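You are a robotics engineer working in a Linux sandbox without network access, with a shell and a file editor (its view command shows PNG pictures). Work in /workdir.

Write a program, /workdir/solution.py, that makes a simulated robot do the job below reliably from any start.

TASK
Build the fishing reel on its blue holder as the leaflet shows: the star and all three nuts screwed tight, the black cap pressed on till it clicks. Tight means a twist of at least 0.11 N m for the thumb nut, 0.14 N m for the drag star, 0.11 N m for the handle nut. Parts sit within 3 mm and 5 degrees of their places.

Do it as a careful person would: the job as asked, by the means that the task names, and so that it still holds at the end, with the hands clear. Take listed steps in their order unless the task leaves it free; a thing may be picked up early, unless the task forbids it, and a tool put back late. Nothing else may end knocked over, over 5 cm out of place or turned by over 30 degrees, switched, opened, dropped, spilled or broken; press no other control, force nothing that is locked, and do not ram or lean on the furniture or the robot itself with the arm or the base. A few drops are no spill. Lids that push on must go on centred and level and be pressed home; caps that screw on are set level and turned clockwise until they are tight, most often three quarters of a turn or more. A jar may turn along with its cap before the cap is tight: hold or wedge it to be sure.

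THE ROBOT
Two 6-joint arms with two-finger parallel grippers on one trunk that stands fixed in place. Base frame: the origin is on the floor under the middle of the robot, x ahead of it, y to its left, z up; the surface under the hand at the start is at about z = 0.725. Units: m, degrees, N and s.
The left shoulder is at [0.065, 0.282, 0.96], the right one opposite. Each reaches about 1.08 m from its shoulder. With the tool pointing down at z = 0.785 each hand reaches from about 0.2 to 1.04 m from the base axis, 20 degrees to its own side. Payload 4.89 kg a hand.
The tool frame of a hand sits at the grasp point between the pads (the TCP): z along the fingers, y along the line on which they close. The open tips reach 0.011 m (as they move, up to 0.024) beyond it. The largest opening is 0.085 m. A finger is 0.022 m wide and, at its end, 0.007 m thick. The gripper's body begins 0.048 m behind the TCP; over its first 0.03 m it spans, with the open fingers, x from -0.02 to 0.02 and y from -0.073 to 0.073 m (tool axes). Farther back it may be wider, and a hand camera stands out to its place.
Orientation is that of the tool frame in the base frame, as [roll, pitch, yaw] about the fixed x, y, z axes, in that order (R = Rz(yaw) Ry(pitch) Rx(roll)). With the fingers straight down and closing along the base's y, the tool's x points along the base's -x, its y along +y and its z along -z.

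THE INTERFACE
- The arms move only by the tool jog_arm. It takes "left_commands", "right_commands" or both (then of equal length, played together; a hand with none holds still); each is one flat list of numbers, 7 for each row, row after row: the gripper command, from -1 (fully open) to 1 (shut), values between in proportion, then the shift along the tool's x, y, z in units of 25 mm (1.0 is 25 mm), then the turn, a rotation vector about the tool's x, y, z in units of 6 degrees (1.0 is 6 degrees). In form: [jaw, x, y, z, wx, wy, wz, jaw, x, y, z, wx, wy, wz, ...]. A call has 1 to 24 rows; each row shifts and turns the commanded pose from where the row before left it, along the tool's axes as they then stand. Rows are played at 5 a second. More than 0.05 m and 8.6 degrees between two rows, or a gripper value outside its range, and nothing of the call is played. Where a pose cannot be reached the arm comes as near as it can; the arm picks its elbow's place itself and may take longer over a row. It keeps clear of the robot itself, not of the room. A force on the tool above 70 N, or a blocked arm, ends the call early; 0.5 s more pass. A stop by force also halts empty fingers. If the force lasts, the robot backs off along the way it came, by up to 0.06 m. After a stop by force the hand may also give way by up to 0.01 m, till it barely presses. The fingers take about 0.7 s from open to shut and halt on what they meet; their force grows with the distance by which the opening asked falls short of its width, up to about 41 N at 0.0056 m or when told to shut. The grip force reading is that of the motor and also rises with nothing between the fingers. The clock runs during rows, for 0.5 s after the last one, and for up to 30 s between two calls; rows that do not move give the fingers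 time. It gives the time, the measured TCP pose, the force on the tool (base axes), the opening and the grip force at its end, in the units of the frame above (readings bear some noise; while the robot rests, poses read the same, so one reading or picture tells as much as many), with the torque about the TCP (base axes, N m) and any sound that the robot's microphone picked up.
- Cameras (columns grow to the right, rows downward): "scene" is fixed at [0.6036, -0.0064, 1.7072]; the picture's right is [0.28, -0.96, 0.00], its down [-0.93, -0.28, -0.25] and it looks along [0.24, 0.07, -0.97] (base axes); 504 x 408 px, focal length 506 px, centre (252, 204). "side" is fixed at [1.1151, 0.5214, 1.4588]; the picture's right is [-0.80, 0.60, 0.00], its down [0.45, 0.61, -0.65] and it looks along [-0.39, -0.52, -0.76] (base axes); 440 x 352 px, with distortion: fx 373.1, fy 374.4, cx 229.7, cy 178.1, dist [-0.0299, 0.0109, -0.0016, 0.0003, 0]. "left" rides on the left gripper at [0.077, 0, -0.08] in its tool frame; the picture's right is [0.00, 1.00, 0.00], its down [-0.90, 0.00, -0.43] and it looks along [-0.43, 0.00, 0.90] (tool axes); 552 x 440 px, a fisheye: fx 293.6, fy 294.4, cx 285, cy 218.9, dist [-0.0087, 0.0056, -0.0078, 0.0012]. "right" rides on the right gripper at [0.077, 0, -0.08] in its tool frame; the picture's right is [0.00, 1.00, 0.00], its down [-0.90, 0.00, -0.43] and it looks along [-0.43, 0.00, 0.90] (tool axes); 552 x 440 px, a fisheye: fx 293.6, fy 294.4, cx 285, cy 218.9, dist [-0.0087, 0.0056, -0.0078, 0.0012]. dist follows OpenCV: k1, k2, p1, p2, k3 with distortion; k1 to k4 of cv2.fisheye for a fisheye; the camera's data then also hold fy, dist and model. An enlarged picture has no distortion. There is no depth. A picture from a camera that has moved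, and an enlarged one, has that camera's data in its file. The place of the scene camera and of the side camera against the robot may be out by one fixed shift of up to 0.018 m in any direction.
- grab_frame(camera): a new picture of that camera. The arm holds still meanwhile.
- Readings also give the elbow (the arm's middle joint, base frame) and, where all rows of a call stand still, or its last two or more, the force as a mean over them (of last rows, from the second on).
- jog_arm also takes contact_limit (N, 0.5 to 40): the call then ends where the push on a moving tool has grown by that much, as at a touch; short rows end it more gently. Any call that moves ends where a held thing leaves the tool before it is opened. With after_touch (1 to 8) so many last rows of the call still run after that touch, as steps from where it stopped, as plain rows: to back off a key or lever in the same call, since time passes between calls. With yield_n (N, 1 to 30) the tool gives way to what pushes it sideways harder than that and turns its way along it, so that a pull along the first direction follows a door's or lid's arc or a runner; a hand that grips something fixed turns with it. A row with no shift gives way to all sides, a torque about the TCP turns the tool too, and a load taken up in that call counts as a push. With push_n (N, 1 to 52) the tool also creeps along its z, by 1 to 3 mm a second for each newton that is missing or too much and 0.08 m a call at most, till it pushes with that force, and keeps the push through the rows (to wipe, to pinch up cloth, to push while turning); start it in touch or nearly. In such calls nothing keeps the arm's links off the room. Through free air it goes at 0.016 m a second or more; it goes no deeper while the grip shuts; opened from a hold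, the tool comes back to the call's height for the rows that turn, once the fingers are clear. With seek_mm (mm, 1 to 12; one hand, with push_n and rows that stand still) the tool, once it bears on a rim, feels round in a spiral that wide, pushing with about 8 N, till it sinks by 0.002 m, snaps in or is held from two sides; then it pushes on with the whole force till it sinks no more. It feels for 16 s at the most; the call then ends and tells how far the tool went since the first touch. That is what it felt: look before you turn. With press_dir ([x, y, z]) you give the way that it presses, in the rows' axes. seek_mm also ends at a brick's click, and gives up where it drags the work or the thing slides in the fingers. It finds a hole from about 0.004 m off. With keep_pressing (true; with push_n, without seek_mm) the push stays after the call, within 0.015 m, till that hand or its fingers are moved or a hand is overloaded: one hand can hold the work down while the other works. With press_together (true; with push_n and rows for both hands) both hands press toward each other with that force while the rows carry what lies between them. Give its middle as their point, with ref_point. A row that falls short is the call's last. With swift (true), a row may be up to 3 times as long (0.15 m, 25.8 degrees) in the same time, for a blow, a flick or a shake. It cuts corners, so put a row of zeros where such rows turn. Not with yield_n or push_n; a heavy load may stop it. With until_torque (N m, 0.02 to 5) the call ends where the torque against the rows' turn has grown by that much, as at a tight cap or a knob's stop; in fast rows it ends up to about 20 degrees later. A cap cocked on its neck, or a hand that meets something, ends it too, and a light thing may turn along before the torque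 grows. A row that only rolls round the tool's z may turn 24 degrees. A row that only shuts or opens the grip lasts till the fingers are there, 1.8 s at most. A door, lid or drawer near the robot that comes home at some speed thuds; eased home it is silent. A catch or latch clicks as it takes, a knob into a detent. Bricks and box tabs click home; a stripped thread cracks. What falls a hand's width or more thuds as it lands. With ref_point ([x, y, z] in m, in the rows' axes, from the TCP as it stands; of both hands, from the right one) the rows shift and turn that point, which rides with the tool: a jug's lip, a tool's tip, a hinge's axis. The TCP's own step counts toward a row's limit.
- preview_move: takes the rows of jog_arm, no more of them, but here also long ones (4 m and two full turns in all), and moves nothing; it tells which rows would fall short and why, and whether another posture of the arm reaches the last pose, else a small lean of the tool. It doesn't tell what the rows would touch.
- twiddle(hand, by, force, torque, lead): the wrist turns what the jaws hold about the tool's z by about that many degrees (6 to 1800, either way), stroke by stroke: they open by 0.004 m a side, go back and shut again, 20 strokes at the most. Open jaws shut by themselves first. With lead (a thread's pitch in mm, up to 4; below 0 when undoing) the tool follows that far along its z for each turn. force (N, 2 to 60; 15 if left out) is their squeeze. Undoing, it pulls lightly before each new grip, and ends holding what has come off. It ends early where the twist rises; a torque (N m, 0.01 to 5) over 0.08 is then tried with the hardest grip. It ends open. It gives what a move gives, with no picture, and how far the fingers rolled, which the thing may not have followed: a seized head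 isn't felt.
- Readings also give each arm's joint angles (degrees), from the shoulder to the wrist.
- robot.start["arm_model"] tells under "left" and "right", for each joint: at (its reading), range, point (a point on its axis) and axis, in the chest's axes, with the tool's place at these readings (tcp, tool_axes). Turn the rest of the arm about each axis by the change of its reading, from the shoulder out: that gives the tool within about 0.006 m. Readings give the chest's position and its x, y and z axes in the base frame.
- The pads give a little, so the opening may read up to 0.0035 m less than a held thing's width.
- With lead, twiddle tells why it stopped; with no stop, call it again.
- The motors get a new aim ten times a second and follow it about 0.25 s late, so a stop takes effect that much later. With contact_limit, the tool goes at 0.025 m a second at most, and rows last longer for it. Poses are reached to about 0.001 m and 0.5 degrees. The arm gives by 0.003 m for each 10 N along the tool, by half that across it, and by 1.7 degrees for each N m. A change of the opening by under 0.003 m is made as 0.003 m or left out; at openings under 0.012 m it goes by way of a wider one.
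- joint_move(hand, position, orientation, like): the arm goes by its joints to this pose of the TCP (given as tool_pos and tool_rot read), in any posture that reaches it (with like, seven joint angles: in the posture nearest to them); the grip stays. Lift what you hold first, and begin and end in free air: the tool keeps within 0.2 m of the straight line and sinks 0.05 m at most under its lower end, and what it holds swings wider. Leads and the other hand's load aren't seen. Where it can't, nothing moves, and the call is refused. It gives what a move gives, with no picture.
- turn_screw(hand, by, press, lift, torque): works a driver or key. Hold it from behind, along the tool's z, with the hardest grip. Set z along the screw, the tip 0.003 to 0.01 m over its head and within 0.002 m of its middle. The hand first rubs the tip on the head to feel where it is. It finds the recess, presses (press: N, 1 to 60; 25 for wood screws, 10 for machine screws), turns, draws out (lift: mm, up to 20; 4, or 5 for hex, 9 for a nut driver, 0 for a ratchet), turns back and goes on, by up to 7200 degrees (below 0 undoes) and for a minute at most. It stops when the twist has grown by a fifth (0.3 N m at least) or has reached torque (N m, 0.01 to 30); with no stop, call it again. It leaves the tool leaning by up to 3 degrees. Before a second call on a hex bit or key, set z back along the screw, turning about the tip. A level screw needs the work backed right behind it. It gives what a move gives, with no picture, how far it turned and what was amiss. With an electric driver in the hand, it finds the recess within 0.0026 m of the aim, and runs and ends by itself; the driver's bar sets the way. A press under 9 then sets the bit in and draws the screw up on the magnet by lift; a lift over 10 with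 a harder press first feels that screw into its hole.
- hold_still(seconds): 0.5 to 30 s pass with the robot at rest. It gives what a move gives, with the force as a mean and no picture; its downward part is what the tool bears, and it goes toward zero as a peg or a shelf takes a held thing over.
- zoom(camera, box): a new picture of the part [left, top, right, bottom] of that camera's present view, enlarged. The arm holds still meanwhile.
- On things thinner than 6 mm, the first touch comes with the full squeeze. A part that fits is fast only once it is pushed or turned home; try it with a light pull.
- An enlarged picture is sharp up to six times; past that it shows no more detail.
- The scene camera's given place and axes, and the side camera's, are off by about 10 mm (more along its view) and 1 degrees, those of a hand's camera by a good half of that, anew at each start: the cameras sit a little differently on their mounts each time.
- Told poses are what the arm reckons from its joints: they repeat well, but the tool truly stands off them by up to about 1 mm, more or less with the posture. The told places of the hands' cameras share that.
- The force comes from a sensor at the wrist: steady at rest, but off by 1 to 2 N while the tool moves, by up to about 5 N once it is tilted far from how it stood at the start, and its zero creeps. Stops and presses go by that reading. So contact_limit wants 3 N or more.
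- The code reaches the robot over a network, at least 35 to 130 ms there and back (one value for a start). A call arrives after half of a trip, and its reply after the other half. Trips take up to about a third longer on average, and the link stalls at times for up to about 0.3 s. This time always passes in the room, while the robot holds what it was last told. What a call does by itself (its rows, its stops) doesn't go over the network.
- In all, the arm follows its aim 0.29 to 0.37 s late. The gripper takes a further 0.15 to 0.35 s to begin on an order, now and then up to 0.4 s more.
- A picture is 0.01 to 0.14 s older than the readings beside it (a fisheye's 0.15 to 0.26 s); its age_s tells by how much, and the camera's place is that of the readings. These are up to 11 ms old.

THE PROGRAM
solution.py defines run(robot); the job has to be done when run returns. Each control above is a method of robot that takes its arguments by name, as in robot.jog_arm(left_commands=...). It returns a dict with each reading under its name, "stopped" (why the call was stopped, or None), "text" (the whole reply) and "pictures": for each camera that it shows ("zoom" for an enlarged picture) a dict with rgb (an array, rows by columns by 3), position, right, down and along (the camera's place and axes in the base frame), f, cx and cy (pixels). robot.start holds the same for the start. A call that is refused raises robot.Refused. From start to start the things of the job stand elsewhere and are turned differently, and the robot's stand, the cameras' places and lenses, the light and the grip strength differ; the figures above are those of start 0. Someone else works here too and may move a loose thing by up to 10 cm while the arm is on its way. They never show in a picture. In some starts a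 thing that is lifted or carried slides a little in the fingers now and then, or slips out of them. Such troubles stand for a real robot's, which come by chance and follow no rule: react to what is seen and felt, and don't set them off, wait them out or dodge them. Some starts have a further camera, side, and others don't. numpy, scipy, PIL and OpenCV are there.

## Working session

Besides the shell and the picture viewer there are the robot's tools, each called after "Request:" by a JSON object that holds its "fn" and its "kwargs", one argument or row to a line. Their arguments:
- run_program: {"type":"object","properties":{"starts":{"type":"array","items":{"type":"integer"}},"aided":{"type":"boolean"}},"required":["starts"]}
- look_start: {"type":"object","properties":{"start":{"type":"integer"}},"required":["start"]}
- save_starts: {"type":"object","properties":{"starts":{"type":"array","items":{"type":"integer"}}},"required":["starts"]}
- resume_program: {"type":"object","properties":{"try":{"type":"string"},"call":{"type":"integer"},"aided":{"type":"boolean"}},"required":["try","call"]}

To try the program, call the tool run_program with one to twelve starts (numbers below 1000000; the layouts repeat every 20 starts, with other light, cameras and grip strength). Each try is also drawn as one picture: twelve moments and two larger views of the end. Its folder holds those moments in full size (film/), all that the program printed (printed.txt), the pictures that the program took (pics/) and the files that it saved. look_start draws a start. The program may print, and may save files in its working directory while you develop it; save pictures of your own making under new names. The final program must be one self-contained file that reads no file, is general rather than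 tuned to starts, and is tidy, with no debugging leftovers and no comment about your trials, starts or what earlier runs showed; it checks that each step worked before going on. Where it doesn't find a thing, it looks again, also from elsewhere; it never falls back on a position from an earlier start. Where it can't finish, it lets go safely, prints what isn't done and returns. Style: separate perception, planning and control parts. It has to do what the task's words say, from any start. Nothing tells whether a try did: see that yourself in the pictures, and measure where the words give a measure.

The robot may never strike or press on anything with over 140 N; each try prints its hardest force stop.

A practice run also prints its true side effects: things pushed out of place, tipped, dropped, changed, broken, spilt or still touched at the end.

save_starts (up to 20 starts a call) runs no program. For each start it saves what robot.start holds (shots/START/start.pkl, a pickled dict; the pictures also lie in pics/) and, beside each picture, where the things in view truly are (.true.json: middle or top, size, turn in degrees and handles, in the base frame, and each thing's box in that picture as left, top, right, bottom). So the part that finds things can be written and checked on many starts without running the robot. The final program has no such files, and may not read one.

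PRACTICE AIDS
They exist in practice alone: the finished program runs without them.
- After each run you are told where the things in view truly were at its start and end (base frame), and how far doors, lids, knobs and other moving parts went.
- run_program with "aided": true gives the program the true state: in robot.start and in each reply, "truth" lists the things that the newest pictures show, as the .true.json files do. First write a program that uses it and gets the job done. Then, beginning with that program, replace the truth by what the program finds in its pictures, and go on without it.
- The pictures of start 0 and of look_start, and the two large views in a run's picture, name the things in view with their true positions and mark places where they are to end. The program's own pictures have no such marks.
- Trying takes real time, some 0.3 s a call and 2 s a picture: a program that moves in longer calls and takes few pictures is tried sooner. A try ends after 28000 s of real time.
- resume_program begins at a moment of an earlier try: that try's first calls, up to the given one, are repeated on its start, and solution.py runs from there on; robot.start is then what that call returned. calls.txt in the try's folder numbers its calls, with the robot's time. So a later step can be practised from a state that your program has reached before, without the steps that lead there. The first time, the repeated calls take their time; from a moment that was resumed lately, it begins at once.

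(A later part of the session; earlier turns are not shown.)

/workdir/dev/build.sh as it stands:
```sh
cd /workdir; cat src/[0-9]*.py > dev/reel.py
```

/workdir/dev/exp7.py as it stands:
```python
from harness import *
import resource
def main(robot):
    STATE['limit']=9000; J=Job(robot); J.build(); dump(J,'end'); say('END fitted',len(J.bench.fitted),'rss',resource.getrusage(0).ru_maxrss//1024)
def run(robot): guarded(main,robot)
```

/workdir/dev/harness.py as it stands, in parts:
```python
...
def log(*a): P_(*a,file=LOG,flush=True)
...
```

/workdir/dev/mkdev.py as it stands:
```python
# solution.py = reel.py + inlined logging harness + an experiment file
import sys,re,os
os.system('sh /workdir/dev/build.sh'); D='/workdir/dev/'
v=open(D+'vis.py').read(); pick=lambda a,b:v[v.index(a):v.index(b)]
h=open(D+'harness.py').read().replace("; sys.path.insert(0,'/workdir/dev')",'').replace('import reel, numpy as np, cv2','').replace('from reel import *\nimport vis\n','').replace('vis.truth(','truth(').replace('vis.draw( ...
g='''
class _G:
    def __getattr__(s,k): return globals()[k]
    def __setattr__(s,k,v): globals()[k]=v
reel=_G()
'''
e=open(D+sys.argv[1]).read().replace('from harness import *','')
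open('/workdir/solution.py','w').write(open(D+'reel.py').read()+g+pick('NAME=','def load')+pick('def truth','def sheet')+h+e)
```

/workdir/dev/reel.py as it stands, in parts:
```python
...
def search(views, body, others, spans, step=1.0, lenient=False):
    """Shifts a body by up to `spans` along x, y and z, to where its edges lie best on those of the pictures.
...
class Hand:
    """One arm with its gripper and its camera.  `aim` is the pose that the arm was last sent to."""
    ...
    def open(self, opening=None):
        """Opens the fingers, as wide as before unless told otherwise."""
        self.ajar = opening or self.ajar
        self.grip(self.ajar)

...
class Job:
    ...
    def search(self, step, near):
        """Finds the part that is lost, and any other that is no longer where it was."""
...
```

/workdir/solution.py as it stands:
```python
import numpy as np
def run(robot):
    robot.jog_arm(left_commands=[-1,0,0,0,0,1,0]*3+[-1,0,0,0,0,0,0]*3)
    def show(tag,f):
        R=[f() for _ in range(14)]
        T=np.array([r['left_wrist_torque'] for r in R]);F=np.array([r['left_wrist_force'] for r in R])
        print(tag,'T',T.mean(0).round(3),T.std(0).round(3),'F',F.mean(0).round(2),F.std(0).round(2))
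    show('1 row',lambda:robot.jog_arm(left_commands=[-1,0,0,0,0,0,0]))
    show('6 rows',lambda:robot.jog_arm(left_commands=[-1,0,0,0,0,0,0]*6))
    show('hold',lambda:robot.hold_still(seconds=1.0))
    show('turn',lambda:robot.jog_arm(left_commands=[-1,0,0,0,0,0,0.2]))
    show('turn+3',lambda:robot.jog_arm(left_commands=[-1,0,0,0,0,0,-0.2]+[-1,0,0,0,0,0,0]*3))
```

```bash
cd /workdir; cat runs/023_start116/printed.txt | cut -c1-200 | head -20; awk '/## DO 0 /{c++} c>=1' runs/023_start116/log.txt | awk '/## DO 1 /{exit} {print}' | grep -v " zoom " | cut -c1-190 | sed -n 8,50p
```

```text
[73 t114 165s] Step 1, spool: the part has shifted in the fingers
[74 t114 167s] SLID spool [ 4.73 -0.2  19.25] [-0.06 -0.17  0.52]
[74 t114 167s] set_down spool left lean 18>18 tilt 0>0 at [930.  50. 735.]
[479 t661 1128s] set_down cover right lean 12>12 tilt 0>0 at [ 840. -170.  737.]
[523 t717 1267s] SLID cover [ 2.18 -0.31 -0.66] [-0.79 -3.6  -0.97]
[526 t722 1334s]  feel_round True
[529 t723 1363s] SLID cover [-2.5  -0.69  0.42] [-1.73  3.95 -2.5 ]
[567 t772 1563s]  feel_round False
[582 t788 1689s]  feel_round False
[594 t801 1777s]  feel_round True
  59 t97 +1s l jog1 p[928.2 51.2 845.8] r[164.4 8.8 103.7] F[-1.0 0.9 -0.5] T[-0.15 -0.15 -0.03] w64.4 g0 
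  61 t100 +3s l jog10 p[927.3 51.2 845.5] r[179.7 18.1 165.1] F[-1.0 0.7 -0.1] T[-0.13 -0.13 -0.02] w64.4 g0 
  62 t100 +1s l jog1 p[927.3 51.2 845.4] r[179.7 18.1 165.1] F[-0.8 0.8 -0.1] T[-0.14 -0.1 -0.03] w64.4 g0 
     track spool views[60, 63] s=0.66 at [930.46  50.12 735.15] yaw 0.7 tilt 0.1 moved [ 0.33 -0.47 -1.86] 0.5 cpu 0.3
  64 t102 +2s l jog3 p[927.9 51.0 813.3] r[-179.8 18.2 165.7] F[-1.1 1.0 0.0] T[-0.15 -0.15 -0.02] w64.4 g0 
  65 t103 +1s l jog1 p[927.9 51.1 812.8] r[-179.8 18.2 165.7] F[-0.9 0.8 0.1] T[-0.12 -0.11 -0.02] w64.4 g0 
  66 t104 +1s l jog2 p[927.7 51.0 814.2] r[-179.8 18.2 165.7] F[-1.0 0.6 -0.1] T[-0.09 -0.12 -0.01] w64.4 g0 
  67 t105 +1s l jog2 p[927.9 51.0 811.0] r[-179.7 17.7 165.8] F[-0.9 0.4 0.0] T[-0.08 -0.12 0.0] w64.4 g0 
  68 t106 +1s l jog2 p[928.0 50.9 807.9] r[-179.7 17.7 165.8] F[-0.9 0.8 0.0] T[-0.13 -0.12 -0.02] w64.4 g0 
  69 t108 +2s l jog5 p[927.8 50.8 787.3] r[-179.7 17.7 165.8] F[-1.2 0.8 -0.2] T[-0.15 -0.16 -0.02] w64.4 g0 {'contact_limit': 6.0}
  70 t110 +7s l jog1 p[927.7 50.7 787.4] r[179.9 17.6 165.7] F[-0.8 1.6 -0.3] T[-0.18 -0.13 -0.03] w55.2 g28 
     track spool views[71] s=0.64 at [930.26  49.69 735.11] yaw 0.9 tilt 0.2 moved [-0.2  -0.43 -0.04] 0.3 cpu 0.1
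## take spool left lean 18 cost 1.7 grasp err [-0.    0.41 -0.16] 0.3
  72 t113 +10s l jog7 p[928.3 50.7 808.0] r[-179.9 17.8 165.6] F[-0.9 0.4 0.4] T[-0.11 -0.16 -0.03] w15.6 g29 {'contact_limit': 7.0} stopped in row 7 (left hand): the held thing left the too
  73 t114 +7s l jog3 p[928.3 50.8 808.0] r[-179.9 17.8 165.6] F[-1.3 0.6 -0.1] T[-0.12 -0.16 -0.03] w15.6 g29 
## Step 1, spool: the part has shifted in the fingers
     track spool views[74] s=0.56 at [932.27  49.   735.95] yaw 1.2 tilt 0.4 moved [  1.28  -0.57 -19.78] 0.6 cpu 0.1
## SLID spool [ 4.73 -0.2  19.25] [-0.06 -0.17  0.52]
## set_down spool left lean 18>18 tilt 0>0 at [930.  50. 735.]
  75 t117 +6s l jog7 p[928.3 50.7 825.5] r[-179.9 17.8 165.6] F[-0.9 0.8 -1.7] T[-0.14 -0.11 -0.04] w15.6 g29 {'contact_limit': 7.0}
  76 t118 +2s l jog3 p[926.2 51.6 821.6] r[179.6 17.7 165.0] F[-1.1 0.6 -1.6] T[-0.12 -0.14 -0.02] w15.6 g29 
  77 t119 +1s l jog1 p[926.3 51.7 821.1] r[179.6 17.7 165.0] F[-1.0 0.8 -1.2] T[-0.14 -0.12 -0.03] w15.6 g29 
     track spool views[78] s=0.62 at [930.7   50.49 748.78] yaw 0.8 tilt 0.2 moved [ 0.41  0.01 -0.26] 0.1 cpu 0.1
  79 t120 +2s l jog2 p[926.6 51.7 819.4] r[-180.0 18.3 165.1] F[-1.3 0.1 -1.8] T[-0.05 -0.18 0.03] w15.6 g28 
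  80 t121 +1s l jog2 p[925.7 51.5 816.8] r[-179.9 17.8 165.1] F[-1.1 0.6 -1.6] T[-0.11 -0.16 -0.01] w15.6 g29 
  81 t122 +2s l jog2 p[925.6 51.4 813.1] r[-179.9 17.8 165.1] F[-1.3 0.5 -1.2] T[-0.08 -0.15 0.0] w15.6 g28 
  82 t123 +3s l jog2 p[925.7 51.2 807.8] r[-179.9 17.8 165.1] F[-0.3 0.6 2.8] T[-0.11 0.01 -0.04] w15.6 g29 {'contact_limit': 5.0}
  83 t125 +6s l jog1 p[925.6 51.2 807.8] r[-179.9 17.8 165.1] F[-0.8 0.7 0.2] T[-0.12 -0.09 -0.03] w64.4 g0 
  84 t126 +1s l jog1 p[925.5 51.3 815.2] r[-179.9 17.8 165.1] F[-1.2 0.1 -0.5] T[-0.06 -0.19 0.0] w64.4 g0 
  85 t127 +1s l jog1 p[925.5 51.3 815.0] r[-179.9 17.8 165.1] F[-1.0 0.3 -0.2] T[-0.08 -0.15 -0.01] w64.4 g0 
  86 t128 +1s l jog1 p[925.4 51.4 825.0] r[-179.9 17.7 165.1] F[-0.9 0.5 -0.5] T[-0.09 -0.14 -0.02] w64.4 g0 
  87 t129 +1s l jog1 p[926.1 51.3 870.5] r[-179.9 17.9 165.1] F[-1.0 0.5 0.4] T[-0.09 -0.12 -0.02] w64.4 g0 
  88 t133 +5s l jog18 p[430.5 430.6 999.7] r[179.9 0.1 179.9] F[0.6 0.1 0.5] T[-0.01 0.09 -0.01] w64.4 g0 
## DO 0 spool call 88 real 200
  89 t137 +3s l jog1 p[430.7 430.7 999.9] r[179.8 0.1 179.9] F[0.2 -0.3 0.6] T[0.04 0.03 -0.01] w64.4 g0 
  90 t141 +4s l jog19 p[886.4 -49.7 914.5] r[164.6 8.8 114.1] F[-1.0 0.8 0.5] T[-0.13 -0.09 -0.04] w64.4 g0 
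  91 t142 +1s l jog1 p[886.3 -49.9 914.2] r[164.6 8.9 114.1] F[-1.2 0.8 0.5] T[-0.13 -0.12 -0.04] w64.4 g0 
  93 t145 +3s l jog10 p[887.4 -48.9 914.9] r[179.9 18.5 174.9] F[-1.0 0.7 0.0] T[-0.12 -0.15 -0.04] w64.4 g0 
     track holder views[92, 94] s=0.72 at [889.51 -49.72 734.92] yaw 0.2 tilt 0.1 moved [ 0.23 -0.02  0.24] 0.1 cpu 0.3
  95 t148 +3s l jog11 p[926.9 50.2 844.0] r[164.7 9.0 104.5] F[-1.2 0.3 -0.3] T[-0.06 -0.19 0.01] w64.4 g0 
  96 t149 +1s l jog1 p[927.0 50.2 843.9] r[164.8 9.0 104.5] F[-1.2 0.4 -0.1] T[-0.07 -0.18 0.0] w64.4 g0 
  98 t152 +2s l jog10 p[927.7 50.2 843.7] r[-179.9 18.0 165.7] F[-0.9 0.1 -0.2] T[-0.05 -0.13 0.0] w64.4 g0 
     track spool views[97, 99] s=0.66 at [930.94  49.36 734.96] yaw 1.4 tilt 0.2 moved [ 0.88 -0.01 -0.53] 0.7 cpu 0.3
```

```bash
cd /workdir; awk '/## DO 11 /{c++} c>=1' runs/023_start116/log.txt | awk '/## twist/{exit} {print}' | grep -v " zoom " | cut -c1-175 | sed -n 7,70p
```

```text
 539 t740 +3s r jog9 p[805.4 -78.9 833.9] r[-177.0 1.4 -104.7] F[-0.3 0.2 0.9] T[-0.02 -0.05 0.04] w23.9 g0 
 540 t741 +1s r jog1 p[805.3 -79.1 833.8] r[-177.1 1.4 -104.8] F[-0.3 0.3 0.5] T[-0.04 -0.04 0.03] w23.9 g0 
 542 t744 +3s r jog10 p[804.3 -77.3 786.5] r[179.8 2.8 -164.9] F[-1.0 0.8 0.4] T[-0.07 -0.17 0.02] w23.9 g0 
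 543 t744 +1s r jog1 p[804.6 -77.6 786.4] r[179.8 2.8 -164.8] F[-0.9 1.1 0.4] T[-0.13 -0.15 0.02] w23.9 g0 
     track thumb nut views[541, 544] s=0.73 at [805.49 -77.63 735.92] yaw -0.2 tilt 0.1 moved [-0.06  0.36 -1.08] 0.2 cpu 0.2
 545 t747 +3s r jog3 p[804.5 -77.8 785.2] r[180.0 3.3 -160.3] F[-0.4 1.2 0.9] T[-0.17 -0.06 0.01] w23.9 g0 
 546 t748 +1s r jog1 p[804.5 -77.8 785.2] r[180.0 3.3 -160.3] F[-0.6 1.3 0.9] T[-0.16 -0.09 0.02] w23.9 g0 
 547 t749 +1s r jog2 p[805.6 -77.9 786.2] r[-179.7 2.6 -160.3] F[-0.9 0.9 0.1] T[-0.14 -0.14 0.01] w23.9 g0 
 548 t750 +1s r jog2 p[804.7 -77.6 783.1] r[-179.7 2.6 -160.3] F[0.2 0.4 1.2] T[-0.03 0.01 0.03] w23.9 g0 
 549 t751 +1s r jog2 p[804.6 -78.0 780.2] r[179.8 2.8 -159.8] F[-0.8 0.3 1.1] T[-0.05 -0.11 0.02] w23.9 g0 
 550 t753 +1s r jog4 p[804.8 -77.8 765.3] r[179.8 2.8 -159.8] F[-1.0 0.5 1.0] T[-0.05 -0.14 0.03] w23.9 g0 {'contact_limit': 6.0}
 551 t754 +10s r jog1 p[804.8 -77.7 765.4] r[179.8 2.8 -159.8] F[-1.0 0.7 1.4] T[-0.04 -0.15 0.04] w16.1 g29 
     track thumb nut views[552] s=0.70 at [805.14 -77.53 735.92] yaw -0.2 tilt 0.1 moved [-0.35  0.1   0.01] 0.0 cpu 0.1
## take thumb nut right lean 3 cost 0.6 grasp err [ 0.22  0.01 -0.06] 0.5
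 553 t756 +9s r jog7 p[804.4 -77.7 784.2] r[179.8 2.8 -159.8] F[-1.0 0.8 0.1] T[-0.11 -0.11 -0.02] w16.1 g29 {'contact_limit': 7.0}
 554 t758 +3s r jog7 p[854.8 -44.6 893.2] r[179.9 3.0 -159.8] F[-0.4 0.3 0.3] T[-0.04 -0.07 0.01] w16.1 g29 
 555 t759 +1s r jog1 p[854.8 -44.4 893.1] r[179.9 3.0 -159.8] F[-0.6 0.6 0.3] T[-0.08 -0.11 0.01] w16.1 g29 
     track thumb nut views[556] s=0.83 at [855.15 -44.25 863.61] yaw -0.2 tilt 0.1 moved [-0.1  -0.01 -0.01] 0.1 cpu 0.1
 557 t760 +2s r jog2 p[855.5 -44.3 891.2] r[179.9 3.0 -159.8] F[-0.3 1.2 0.0] T[-0.16 -0.04 0.03] w16.1 g29 
 558 t761 +2s r jog2 p[855.7 -44.2 888.3] r[179.9 3.0 -159.8] F[-0.5 0.8 0.4] T[-0.14 -0.1 0.03] w16.1 g28 
 559 t762 +2s r jog2 p[855.6 -44.1 885.0] r[179.9 3.0 -159.8] F[-0.1 0.7 0.7] T[-0.12 -0.03 0.05] w16.1 g28 
 560 t764 +11s r jog3 p[855.6 -43.9 881.4] r[179.9 3.0 -159.8] F[-0.5 0.3 1.5] T[-0.11 -0.06 0.02] w16.1 g29 {'contact_limit': 6.0} stopped in row 3 (right hand): the force on
 561 t765 +11s r jog1 p[855.6 -43.8 881.5] r[179.9 3.0 -159.8] F[-0.7 0.4 1.2] T[-0.12 -0.09 0.03] w16.1 g29 
     track thumb nut views[562] s=0.84 at [855.91 -43.65 852.04] yaw -0.2 tilt 0.1 moved [-0.04 -0.01  0.04] 0.1 cpu 0.1
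 563 t766 +21s r jog4 p[855.7 -43.9 881.2] r[179.5 2.8 -160.1] F[-3.6 0.6 5.5] T[-0.14 0.03 0.06] w16.1 g29 
 564 t768 +17s r jog4 p[854.3 -43.6 880.8] r[179.7 3.3 -158.6] F[1.3 0.1 6.1] T[-0.07 -0.13 0.01] w16.1 g29 
 565 t769 +21s r jog4 p[855.6 -45.5 880.7] r[179.4 2.9 -157.5] F[-4.4 1.2 5.5] T[-0.05 0.03 0.03] w16.1 g29 
 566 t771 +20s r jog4 p[856.8 -43.1 881.0] r[180.0 2.8 -160.3] F[-3.3 -5.2 6.6] T[-0.14 -0.05 0.02] w16.1 g29 
 567 t772 +13s r jog2 p[856.8 -41.9 881.3] r[179.8 2.8 -160.2] F[-0.7 -0.8 1.6] T[-0.15 -0.03 0.01] w16.1 g29 
##  feel_round False
## descend thumb nut False at [0.4  0.28 9.04] hand [1.58 2.24 8.84]
 568 t774 +7s r jog7 p[857.0 -41.7 899.4] r[179.8 2.9 -160.2] F[-0.7 0.9 -0.3] T[-0.12 -0.12 0.02] w16.1 g29 {'contact_limit': 7.0}
 569 t775 +1s r jog3 p[855.5 -43.7 893.2] r[179.8 2.9 -159.7] F[-0.3 1.1 0.0] T[-0.15 -0.03 0.01] w16.1 g29 
 570 t776 +1s r jog1 p[855.5 -43.7 893.0] r[179.8 2.9 -159.7] F[-0.3 1.1 0.1] T[-0.15 -0.05 0.02] w16.1 g29 
     track thumb nut views[571] s=0.82 at [855.75 -43.53 863.59] yaw -0.1 tilt 0.1 moved [ 0.01 -0.    0.05] 0.0 cpu 0.1
 572 t777 +2s r jog2 p[855.2 -45.0 891.0] r[179.8 2.9 -159.7] F[0.0 1.2 -0.2] T[-0.17 -0.02 0.03] w16.1 g30 
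 573 t778 +1s r jog2 p[855.2 -44.7 888.2] r[179.8 2.9 -159.7] F[-0.2 0.8 0.4] T[-0.13 -0.05 0.03] w16.1 g29 
 574 t779 +1s r jog2 p[855.4 -43.9 884.9] r[179.8 2.9 -159.7] F[-0.9 0.5 0.5] T[-0.09 -0.13 0.03] w16.1 g29 
 575 t780 +7s r jog3 p[855.1 -43.6 880.9] r[179.8 2.9 -159.7] F[-1.0 0.4 1.0] T[-0.12 -0.12 0.0] w16.1 g29 {'contact_limit': 6.0} stopped in row 3 (right hand): the force on t
 576 t781 +12s r jog1 p[855.1 -43.6 881.0] r[179.8 2.9 -159.7] F[-0.8 0.3 0.8] T[-0.11 -0.11 0.0] w16.1 g29 
     track thumb nut views[577] s=0.82 at [855.34 -43.43 851.62] yaw -0.1 tilt 0.0 moved [-0.02 -0.    0.03] 0.0 cpu 0.1
 578 t783 +21s r jog4 p[855.0 -43.6 880.6] r[179.6 3.3 -160.2] F[-4.9 -0.5 5.6] T[-0.04 -0.01 0.05] w16.1 g28 
 579 t784 +19s r jog4 p[853.6 -44.2 879.8] r[179.7 3.6 -158.7] F[1.5 1.7 5.0] T[-0.1 -0.1 -0.01] w16.1 g29 
 580 t786 +16s r jog4 p[855.3 -45.2 880.2] r[179.4 3.2 -157.7] F[-3.9 3.1 4.0] T[-0.16 -0.01 0.04] w16.1 g29 
 581 t787 +20s r jog4 p[856.3 -43.6 880.5] r[179.7 3.0 -160.4] F[-5.3 -4.0 6.2] T[-0.1 0.0 0.04] w16.1 g29 
 582 t788 +14s r jog2 p[856.2 -42.6 880.8] r[179.6 3.1 -160.4] F[-2.1 -1.1 0.8] T[-0.12 -0.05 0.01] w16.1 g29 
##  feel_round False
## descend thumb nut False at [-0.17  0.51  8.62] hand [0.95 1.5  8.42]
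 583 t790 +10s r jog7 p[856.3 -42.1 898.9] r[179.5 3.2 -160.4] F[-0.7 0.8 0.1] T[-0.11 -0.1 -0.01] w16.1 g29 {'contact_limit': 7.0}
 584 t792 +2s r jog3 p[855.5 -43.9 893.6] r[-179.9 3.0 -159.7] F[-0.6 0.5 0.7] T[-0.06 -0.08 0.0] w16.1 g29 
 585 t793 +1s r jog1 p[855.5 -43.8 893.5] r[-179.9 3.0 -159.7] F[-0.7 0.5 0.7] T[-0.04 -0.1 0.02] w16.1 g29 
     track thumb nut views[586] s=0.76 at [855.9  -43.74 864.17] yaw -0.1 tilt 0.3 moved [0.06 0.01 0.05] 0.1 cpu 0.1
 587 t794 +2s r jog2 p[855.6 -45.0 891.0] r[-179.9 3.0 -159.7] F[-1.3 0.7 0.5] T[-0.08 -0.2 0.01] w16.1 g29 
 588 t795 +2s r jog2 p[854.8 -44.3 888.1] r[179.5 2.7 -159.8] F[-0.4 0.7 0.1] T[-0.08 -0.08 0.04] w16.1 g29 
 589 t796 +2s r jog2 p[854.7 -44.0 885.8] r[179.5 2.7 -159.8] F[-0.4 0.9 0.5] T[-0.12 -0.07 0.04] w16.1 g29 
 590 t797 +8s r jog3 p[854.6 -44.1 880.2] r[179.5 2.7 -159.8] F[-0.4 0.3 1.4] T[-0.07 -0.08 0.0] w16.1 g29 {'contact_limit': 6.0} stopped in row 3 (right hand): the force on t
 591 t798 +17s r jog1 p[854.6 -44.1 880.3] r[179.5 2.7 -159.8] F[-0.4 0.0 1.3] T[-0.03 -0.06 0.01] w16.1 g29 
     track thumb nut views[592] s=0.77 at [854.76 -43.79 850.97] yaw -0.2 tilt 0.4 moved [0.   0.02 0.01] 0.1 cpu 0.1
 593 t800 +28s r jog4 p[855.8 -43.5 876.2] r[179.8 2.5 -160.2] F[-1.2 -0.8 -0.5] T[-0.07 -0.08 0.03] w16.1 g29 
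 594 t801 +12s r jog2 p[855.8 -43.5 876.2] r[179.8 2.5 -160.2] F[-1.8 -1.8 -0.6] T[-0.04 -0.06 0.01] w16.1 g29 
##  feel_round True
 595 t802 +9s r jog1 p[855.9 -43.5 876.2] r[179.8 2.5 -160.2] F[-4.8 -1.2 3.9] T[-0.1 0.01 0.01] w16.1 g28 {'contact_limit': 6.0}
 596 t802 +9s r jog1 p[855.9 -43.5 876.2] r[179.8 2.5 -160.2] F[-4.8 -1.3 4.1] T[-0.07 -0.01 0.01] w16.1 g29 
     track thumb nut views[597] s=0.84 at [855.94 -43.38 846.89] yaw -0.6 tilt 0.3 moved [-0.07 -0.01  0.02] 0.1 cpu 0.1
```

```bash
cd /workdir; for n in 11 16; do awk "/## DO $n /{c++} c>=1" runs/023_start103/log.txt | awk '/## stroke/{k++} k==2||k==3{print} k==4{exit}' | cut -c1-150 | head -14; done; grep "## DO" runs/023_start103/log.txt
```

```text
## stroke False span 320 limit 0.152 snug False
 514 t702 +7s r jog1 p[756.5 -94.2 872.2] r[179.9 0.1 35.2] F[0.0 0.2 0.5] T[0.0 -0.01 -0.02] w24.8 g0 
 515 t706 +4s r jog14 p[756.3 -94.3 872.6] r[-179.9 0.0 -4.6] F[0.1 0.6 -0.3] T[-0.07 0.01 0.01] w25.2 g0 
 516 t707 +1s r jog1 p[756.3 -94.3 872.6] r[-179.9 0.0 -4.9] F[0.0 0.5 -0.2] T[-0.05 0.0 0.0] w25.2 g0 
 517 t708 +1s r jog2 p[757.1 -94.8 879.9] r[-179.9 0.0 -4.9] F[-0.6 0.5 -0.3] T[-0.04 -0.11 -0.03] w25.2 g0 
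 518 t709 +1s r jog2 p[757.1 -94.7 877.1] r[-179.9 -0.1 -4.9] F[-0.5 0.1 -0.2] T[-0.02 -0.09 0.02] w24.8 g0 
 519 t710 +1s r jog2 p[756.4 -94.2 874.1] r[-179.9 0.0 -4.9] F[-0.4 0.4 0.5] T[-0.04 -0.04 0.01] w24.8 g0 
 520 zoom right
     track thumb nut views[520] s=0.79 at [756.88 -94.39 845.45] yaw 108.5 tilt 0.1 moved [ 0.15 -0.39 -0.5 ] 0.6 cpu 0.1
 521 t711 +8s r jog1 p[756.3 -94.3 874.1] r[179.7 0.2 -4.9] F[-0.7 0.0 0.2] T[-0.07 -0.02 -0.01] w15.3 g31 
 522 t712 +11s r jog1 p[756.3 -94.3 874.1] r[179.7 0.2 -4.9] F[-0.6 0.2 2.2] T[-0.06 -0.01 0.0] w15.3 g31 
 523 t716 +51s r jog16 p[756.3 -94.5 873.1] r[179.8 0.2 35.0] F[-2.1 0.3 3.0] T[-0.04 -0.16 0.01] w14.8 g31 {'until_torque': 0.08}
## stroke False span 320 limit 0.152 snug False
 524 t717 +4s r jog1 p[756.4 -94.5 872.0] r[179.9 0.2 35.2] F[-0.5 0.2 0.0] T[-0.02 -0.08 0.0] w25.2 g0 
## stroke False span 315 limit 0.146 snug False
 954 t1338 +7s r jog1 p[790.7 -123.3 906.4] r[179.8 0.2 35.0] F[-0.4 0.9 0.2] T[-0.11 -0.07 -0.01] w24.8 g0 
 955 t1341 +3s r jog14 p[790.2 -123.7 906.3] r[179.7 -0.1 -10.0] F[0.0 1.0 0.1] T[-0.11 -0.01 -0.01] w24.8 g0 
 956 t1342 +1s r jog1 p[790.2 -123.7 906.2] r[179.8 -0.1 -10.0] F[-0.3 1.0 -0.2] T[-0.11 -0.04 -0.03] w24.8 g0 
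 957 t1343 +1s r jog2 p[790.0 -124.0 913.9] r[179.8 -0.1 -10.0] F[-0.1 0.9 -0.4] T[-0.1 -0.05 -0.02] w24.8 g0 
 958 t1344 +1s r jog2 p[789.7 -123.9 910.8] r[179.8 -0.1 -10.0] F[-0.7 0.8 0.4] T[-0.06 -0.11 -0.01] w24.8 g0 
 959 t1345 +1s r jog2 p[790.7 -124.3 907.7] r[179.8 -0.1 -10.0] F[-0.3 0.8 0.5] T[-0.11 -0.06 -0.01] w24.8 g0 
 960 zoom right
     track handle nut views[960] s=0.84 at [ 789.85 -123.75  880.24] yaw 88.5 tilt 0.1 moved [ 0.16  0.32 -0.87] 0.5 cpu 0.1
 961 t1346 +7s r jog1 p[790.3 -124.0 907.8] r[-179.8 0.0 -10.0] F[-0.2 2.5 0.5] T[0.03 -0.1 -0.01] w15.5 g30 
 962 t1347 +9s r jog1 p[790.3 -124.0 907.8] r[-179.8 0.0 -10.0] F[-1.5 1.7 4.5] T[0.02 -0.04 0.0] w15.5 g30 
 963 t1352 +55s r jog16 p[790.2 -123.9 907.1] r[-179.8 -0.2 34.9] F[1.3 4.2 2.6] T[-0.18 -0.06 0.01] w15.5 g30 {'until_torque': 0.08}
## stroke False span 315 limit 0.142 snug False
 964 t1354 +8s r jog1 p[790.4 -124.2 906.3] r[-179.8 -0.2 34.9] F[-0.4 0.8 0.1] T[-0.09 -0.07 0.01] w24.8 g0 
## DO 0 spool call 54 real 111
## DO 1 plate call 92 real 213
## DO 2 ratchet call 126 real 286
## DO 3 pinion call 164 real 368
## DO 4 gear call 196 real 432
## DO 5 carbon washer call 234 real 506
## DO 6 steel washer call 270 real 592
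## DO 7 carbon washer call 307 real 683
## DO 8 steel washer call 344 real 781
## DO 9 sleeve call 380 real 884
## DO 10 cover call 416 real 999
## DO 11 thumb nut call 453 real 1131
## DO 12 thumb nut call 577 real 2020
## DO 13 cap call 700 real 2934
## DO 14 star call 749 real 3146
## DO 15 crank call 862 real 4022
## DO 16 handle nut call 894 real 4094
```

```bash
cd /workdir/dev; sed -i "s/STATE\['limit'\]=9000/STATE['limit']=11000/" exp7.py; python3 mkdev.py exp7.py; cd ..; python3 -c "
import runpy; g=runpy.run_path('solution.py'); print('run' in g)"; rm -f log.txt
cat > dev/strokes.py <<'E'
import sys,re
d,step=sys.argv[1],sys.argv[2]; on=False; out=[]
for l in open(d+'/log.txt'):
    if l.startswith('## DO'): on=l.split()[2]==step
    if not on: continue
    m=re.match(r'\s*(\d+) t(\d+) \+(\d+)s (\w) \w+ p\[(\S+) (\S+) (\S+)\] r\[\S+ \S+ (\S+)\] F\[(\S+) (\S+) (\S+)\] T\[\S+ \S+ (\S+)\] w(\S+) g(\d+) ?(.*)',l)
    if m:
        if 'until_torque' in l:
            u=re.search(r"torque': ([\d.]+)",l).group(1); st=re.search(r'row (\d+)',l)
            out.append(f" [{m[1]} u{u[:4]} T0={last} y{yaw}>{m[8]} T{m[12]} {'STOP' if st else ''}]")
        elif int(m[14])>12 and started: out.append(f" {m[12]}")
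        if 'heard' in l: out.append(l[l.index('heard'):][:30])
        last,yaw=m[12],m[8]
    elif l.startswith(('## spin','## tighten')): out.append(' '+l[3:])
    elif 'track' in l:
        started='holder' not in l and 'descend' in ''.join(out)
        if started: k=re.search(r's=(\S+) at \[(.*?)\]',l); out.append(f"z{k[2].split()[2]} ")
    elif l.startswith('##'): out.append(l[:90].rstrip()+'\n'); started=False
print(''.join(out))
E
```

```text
True
```

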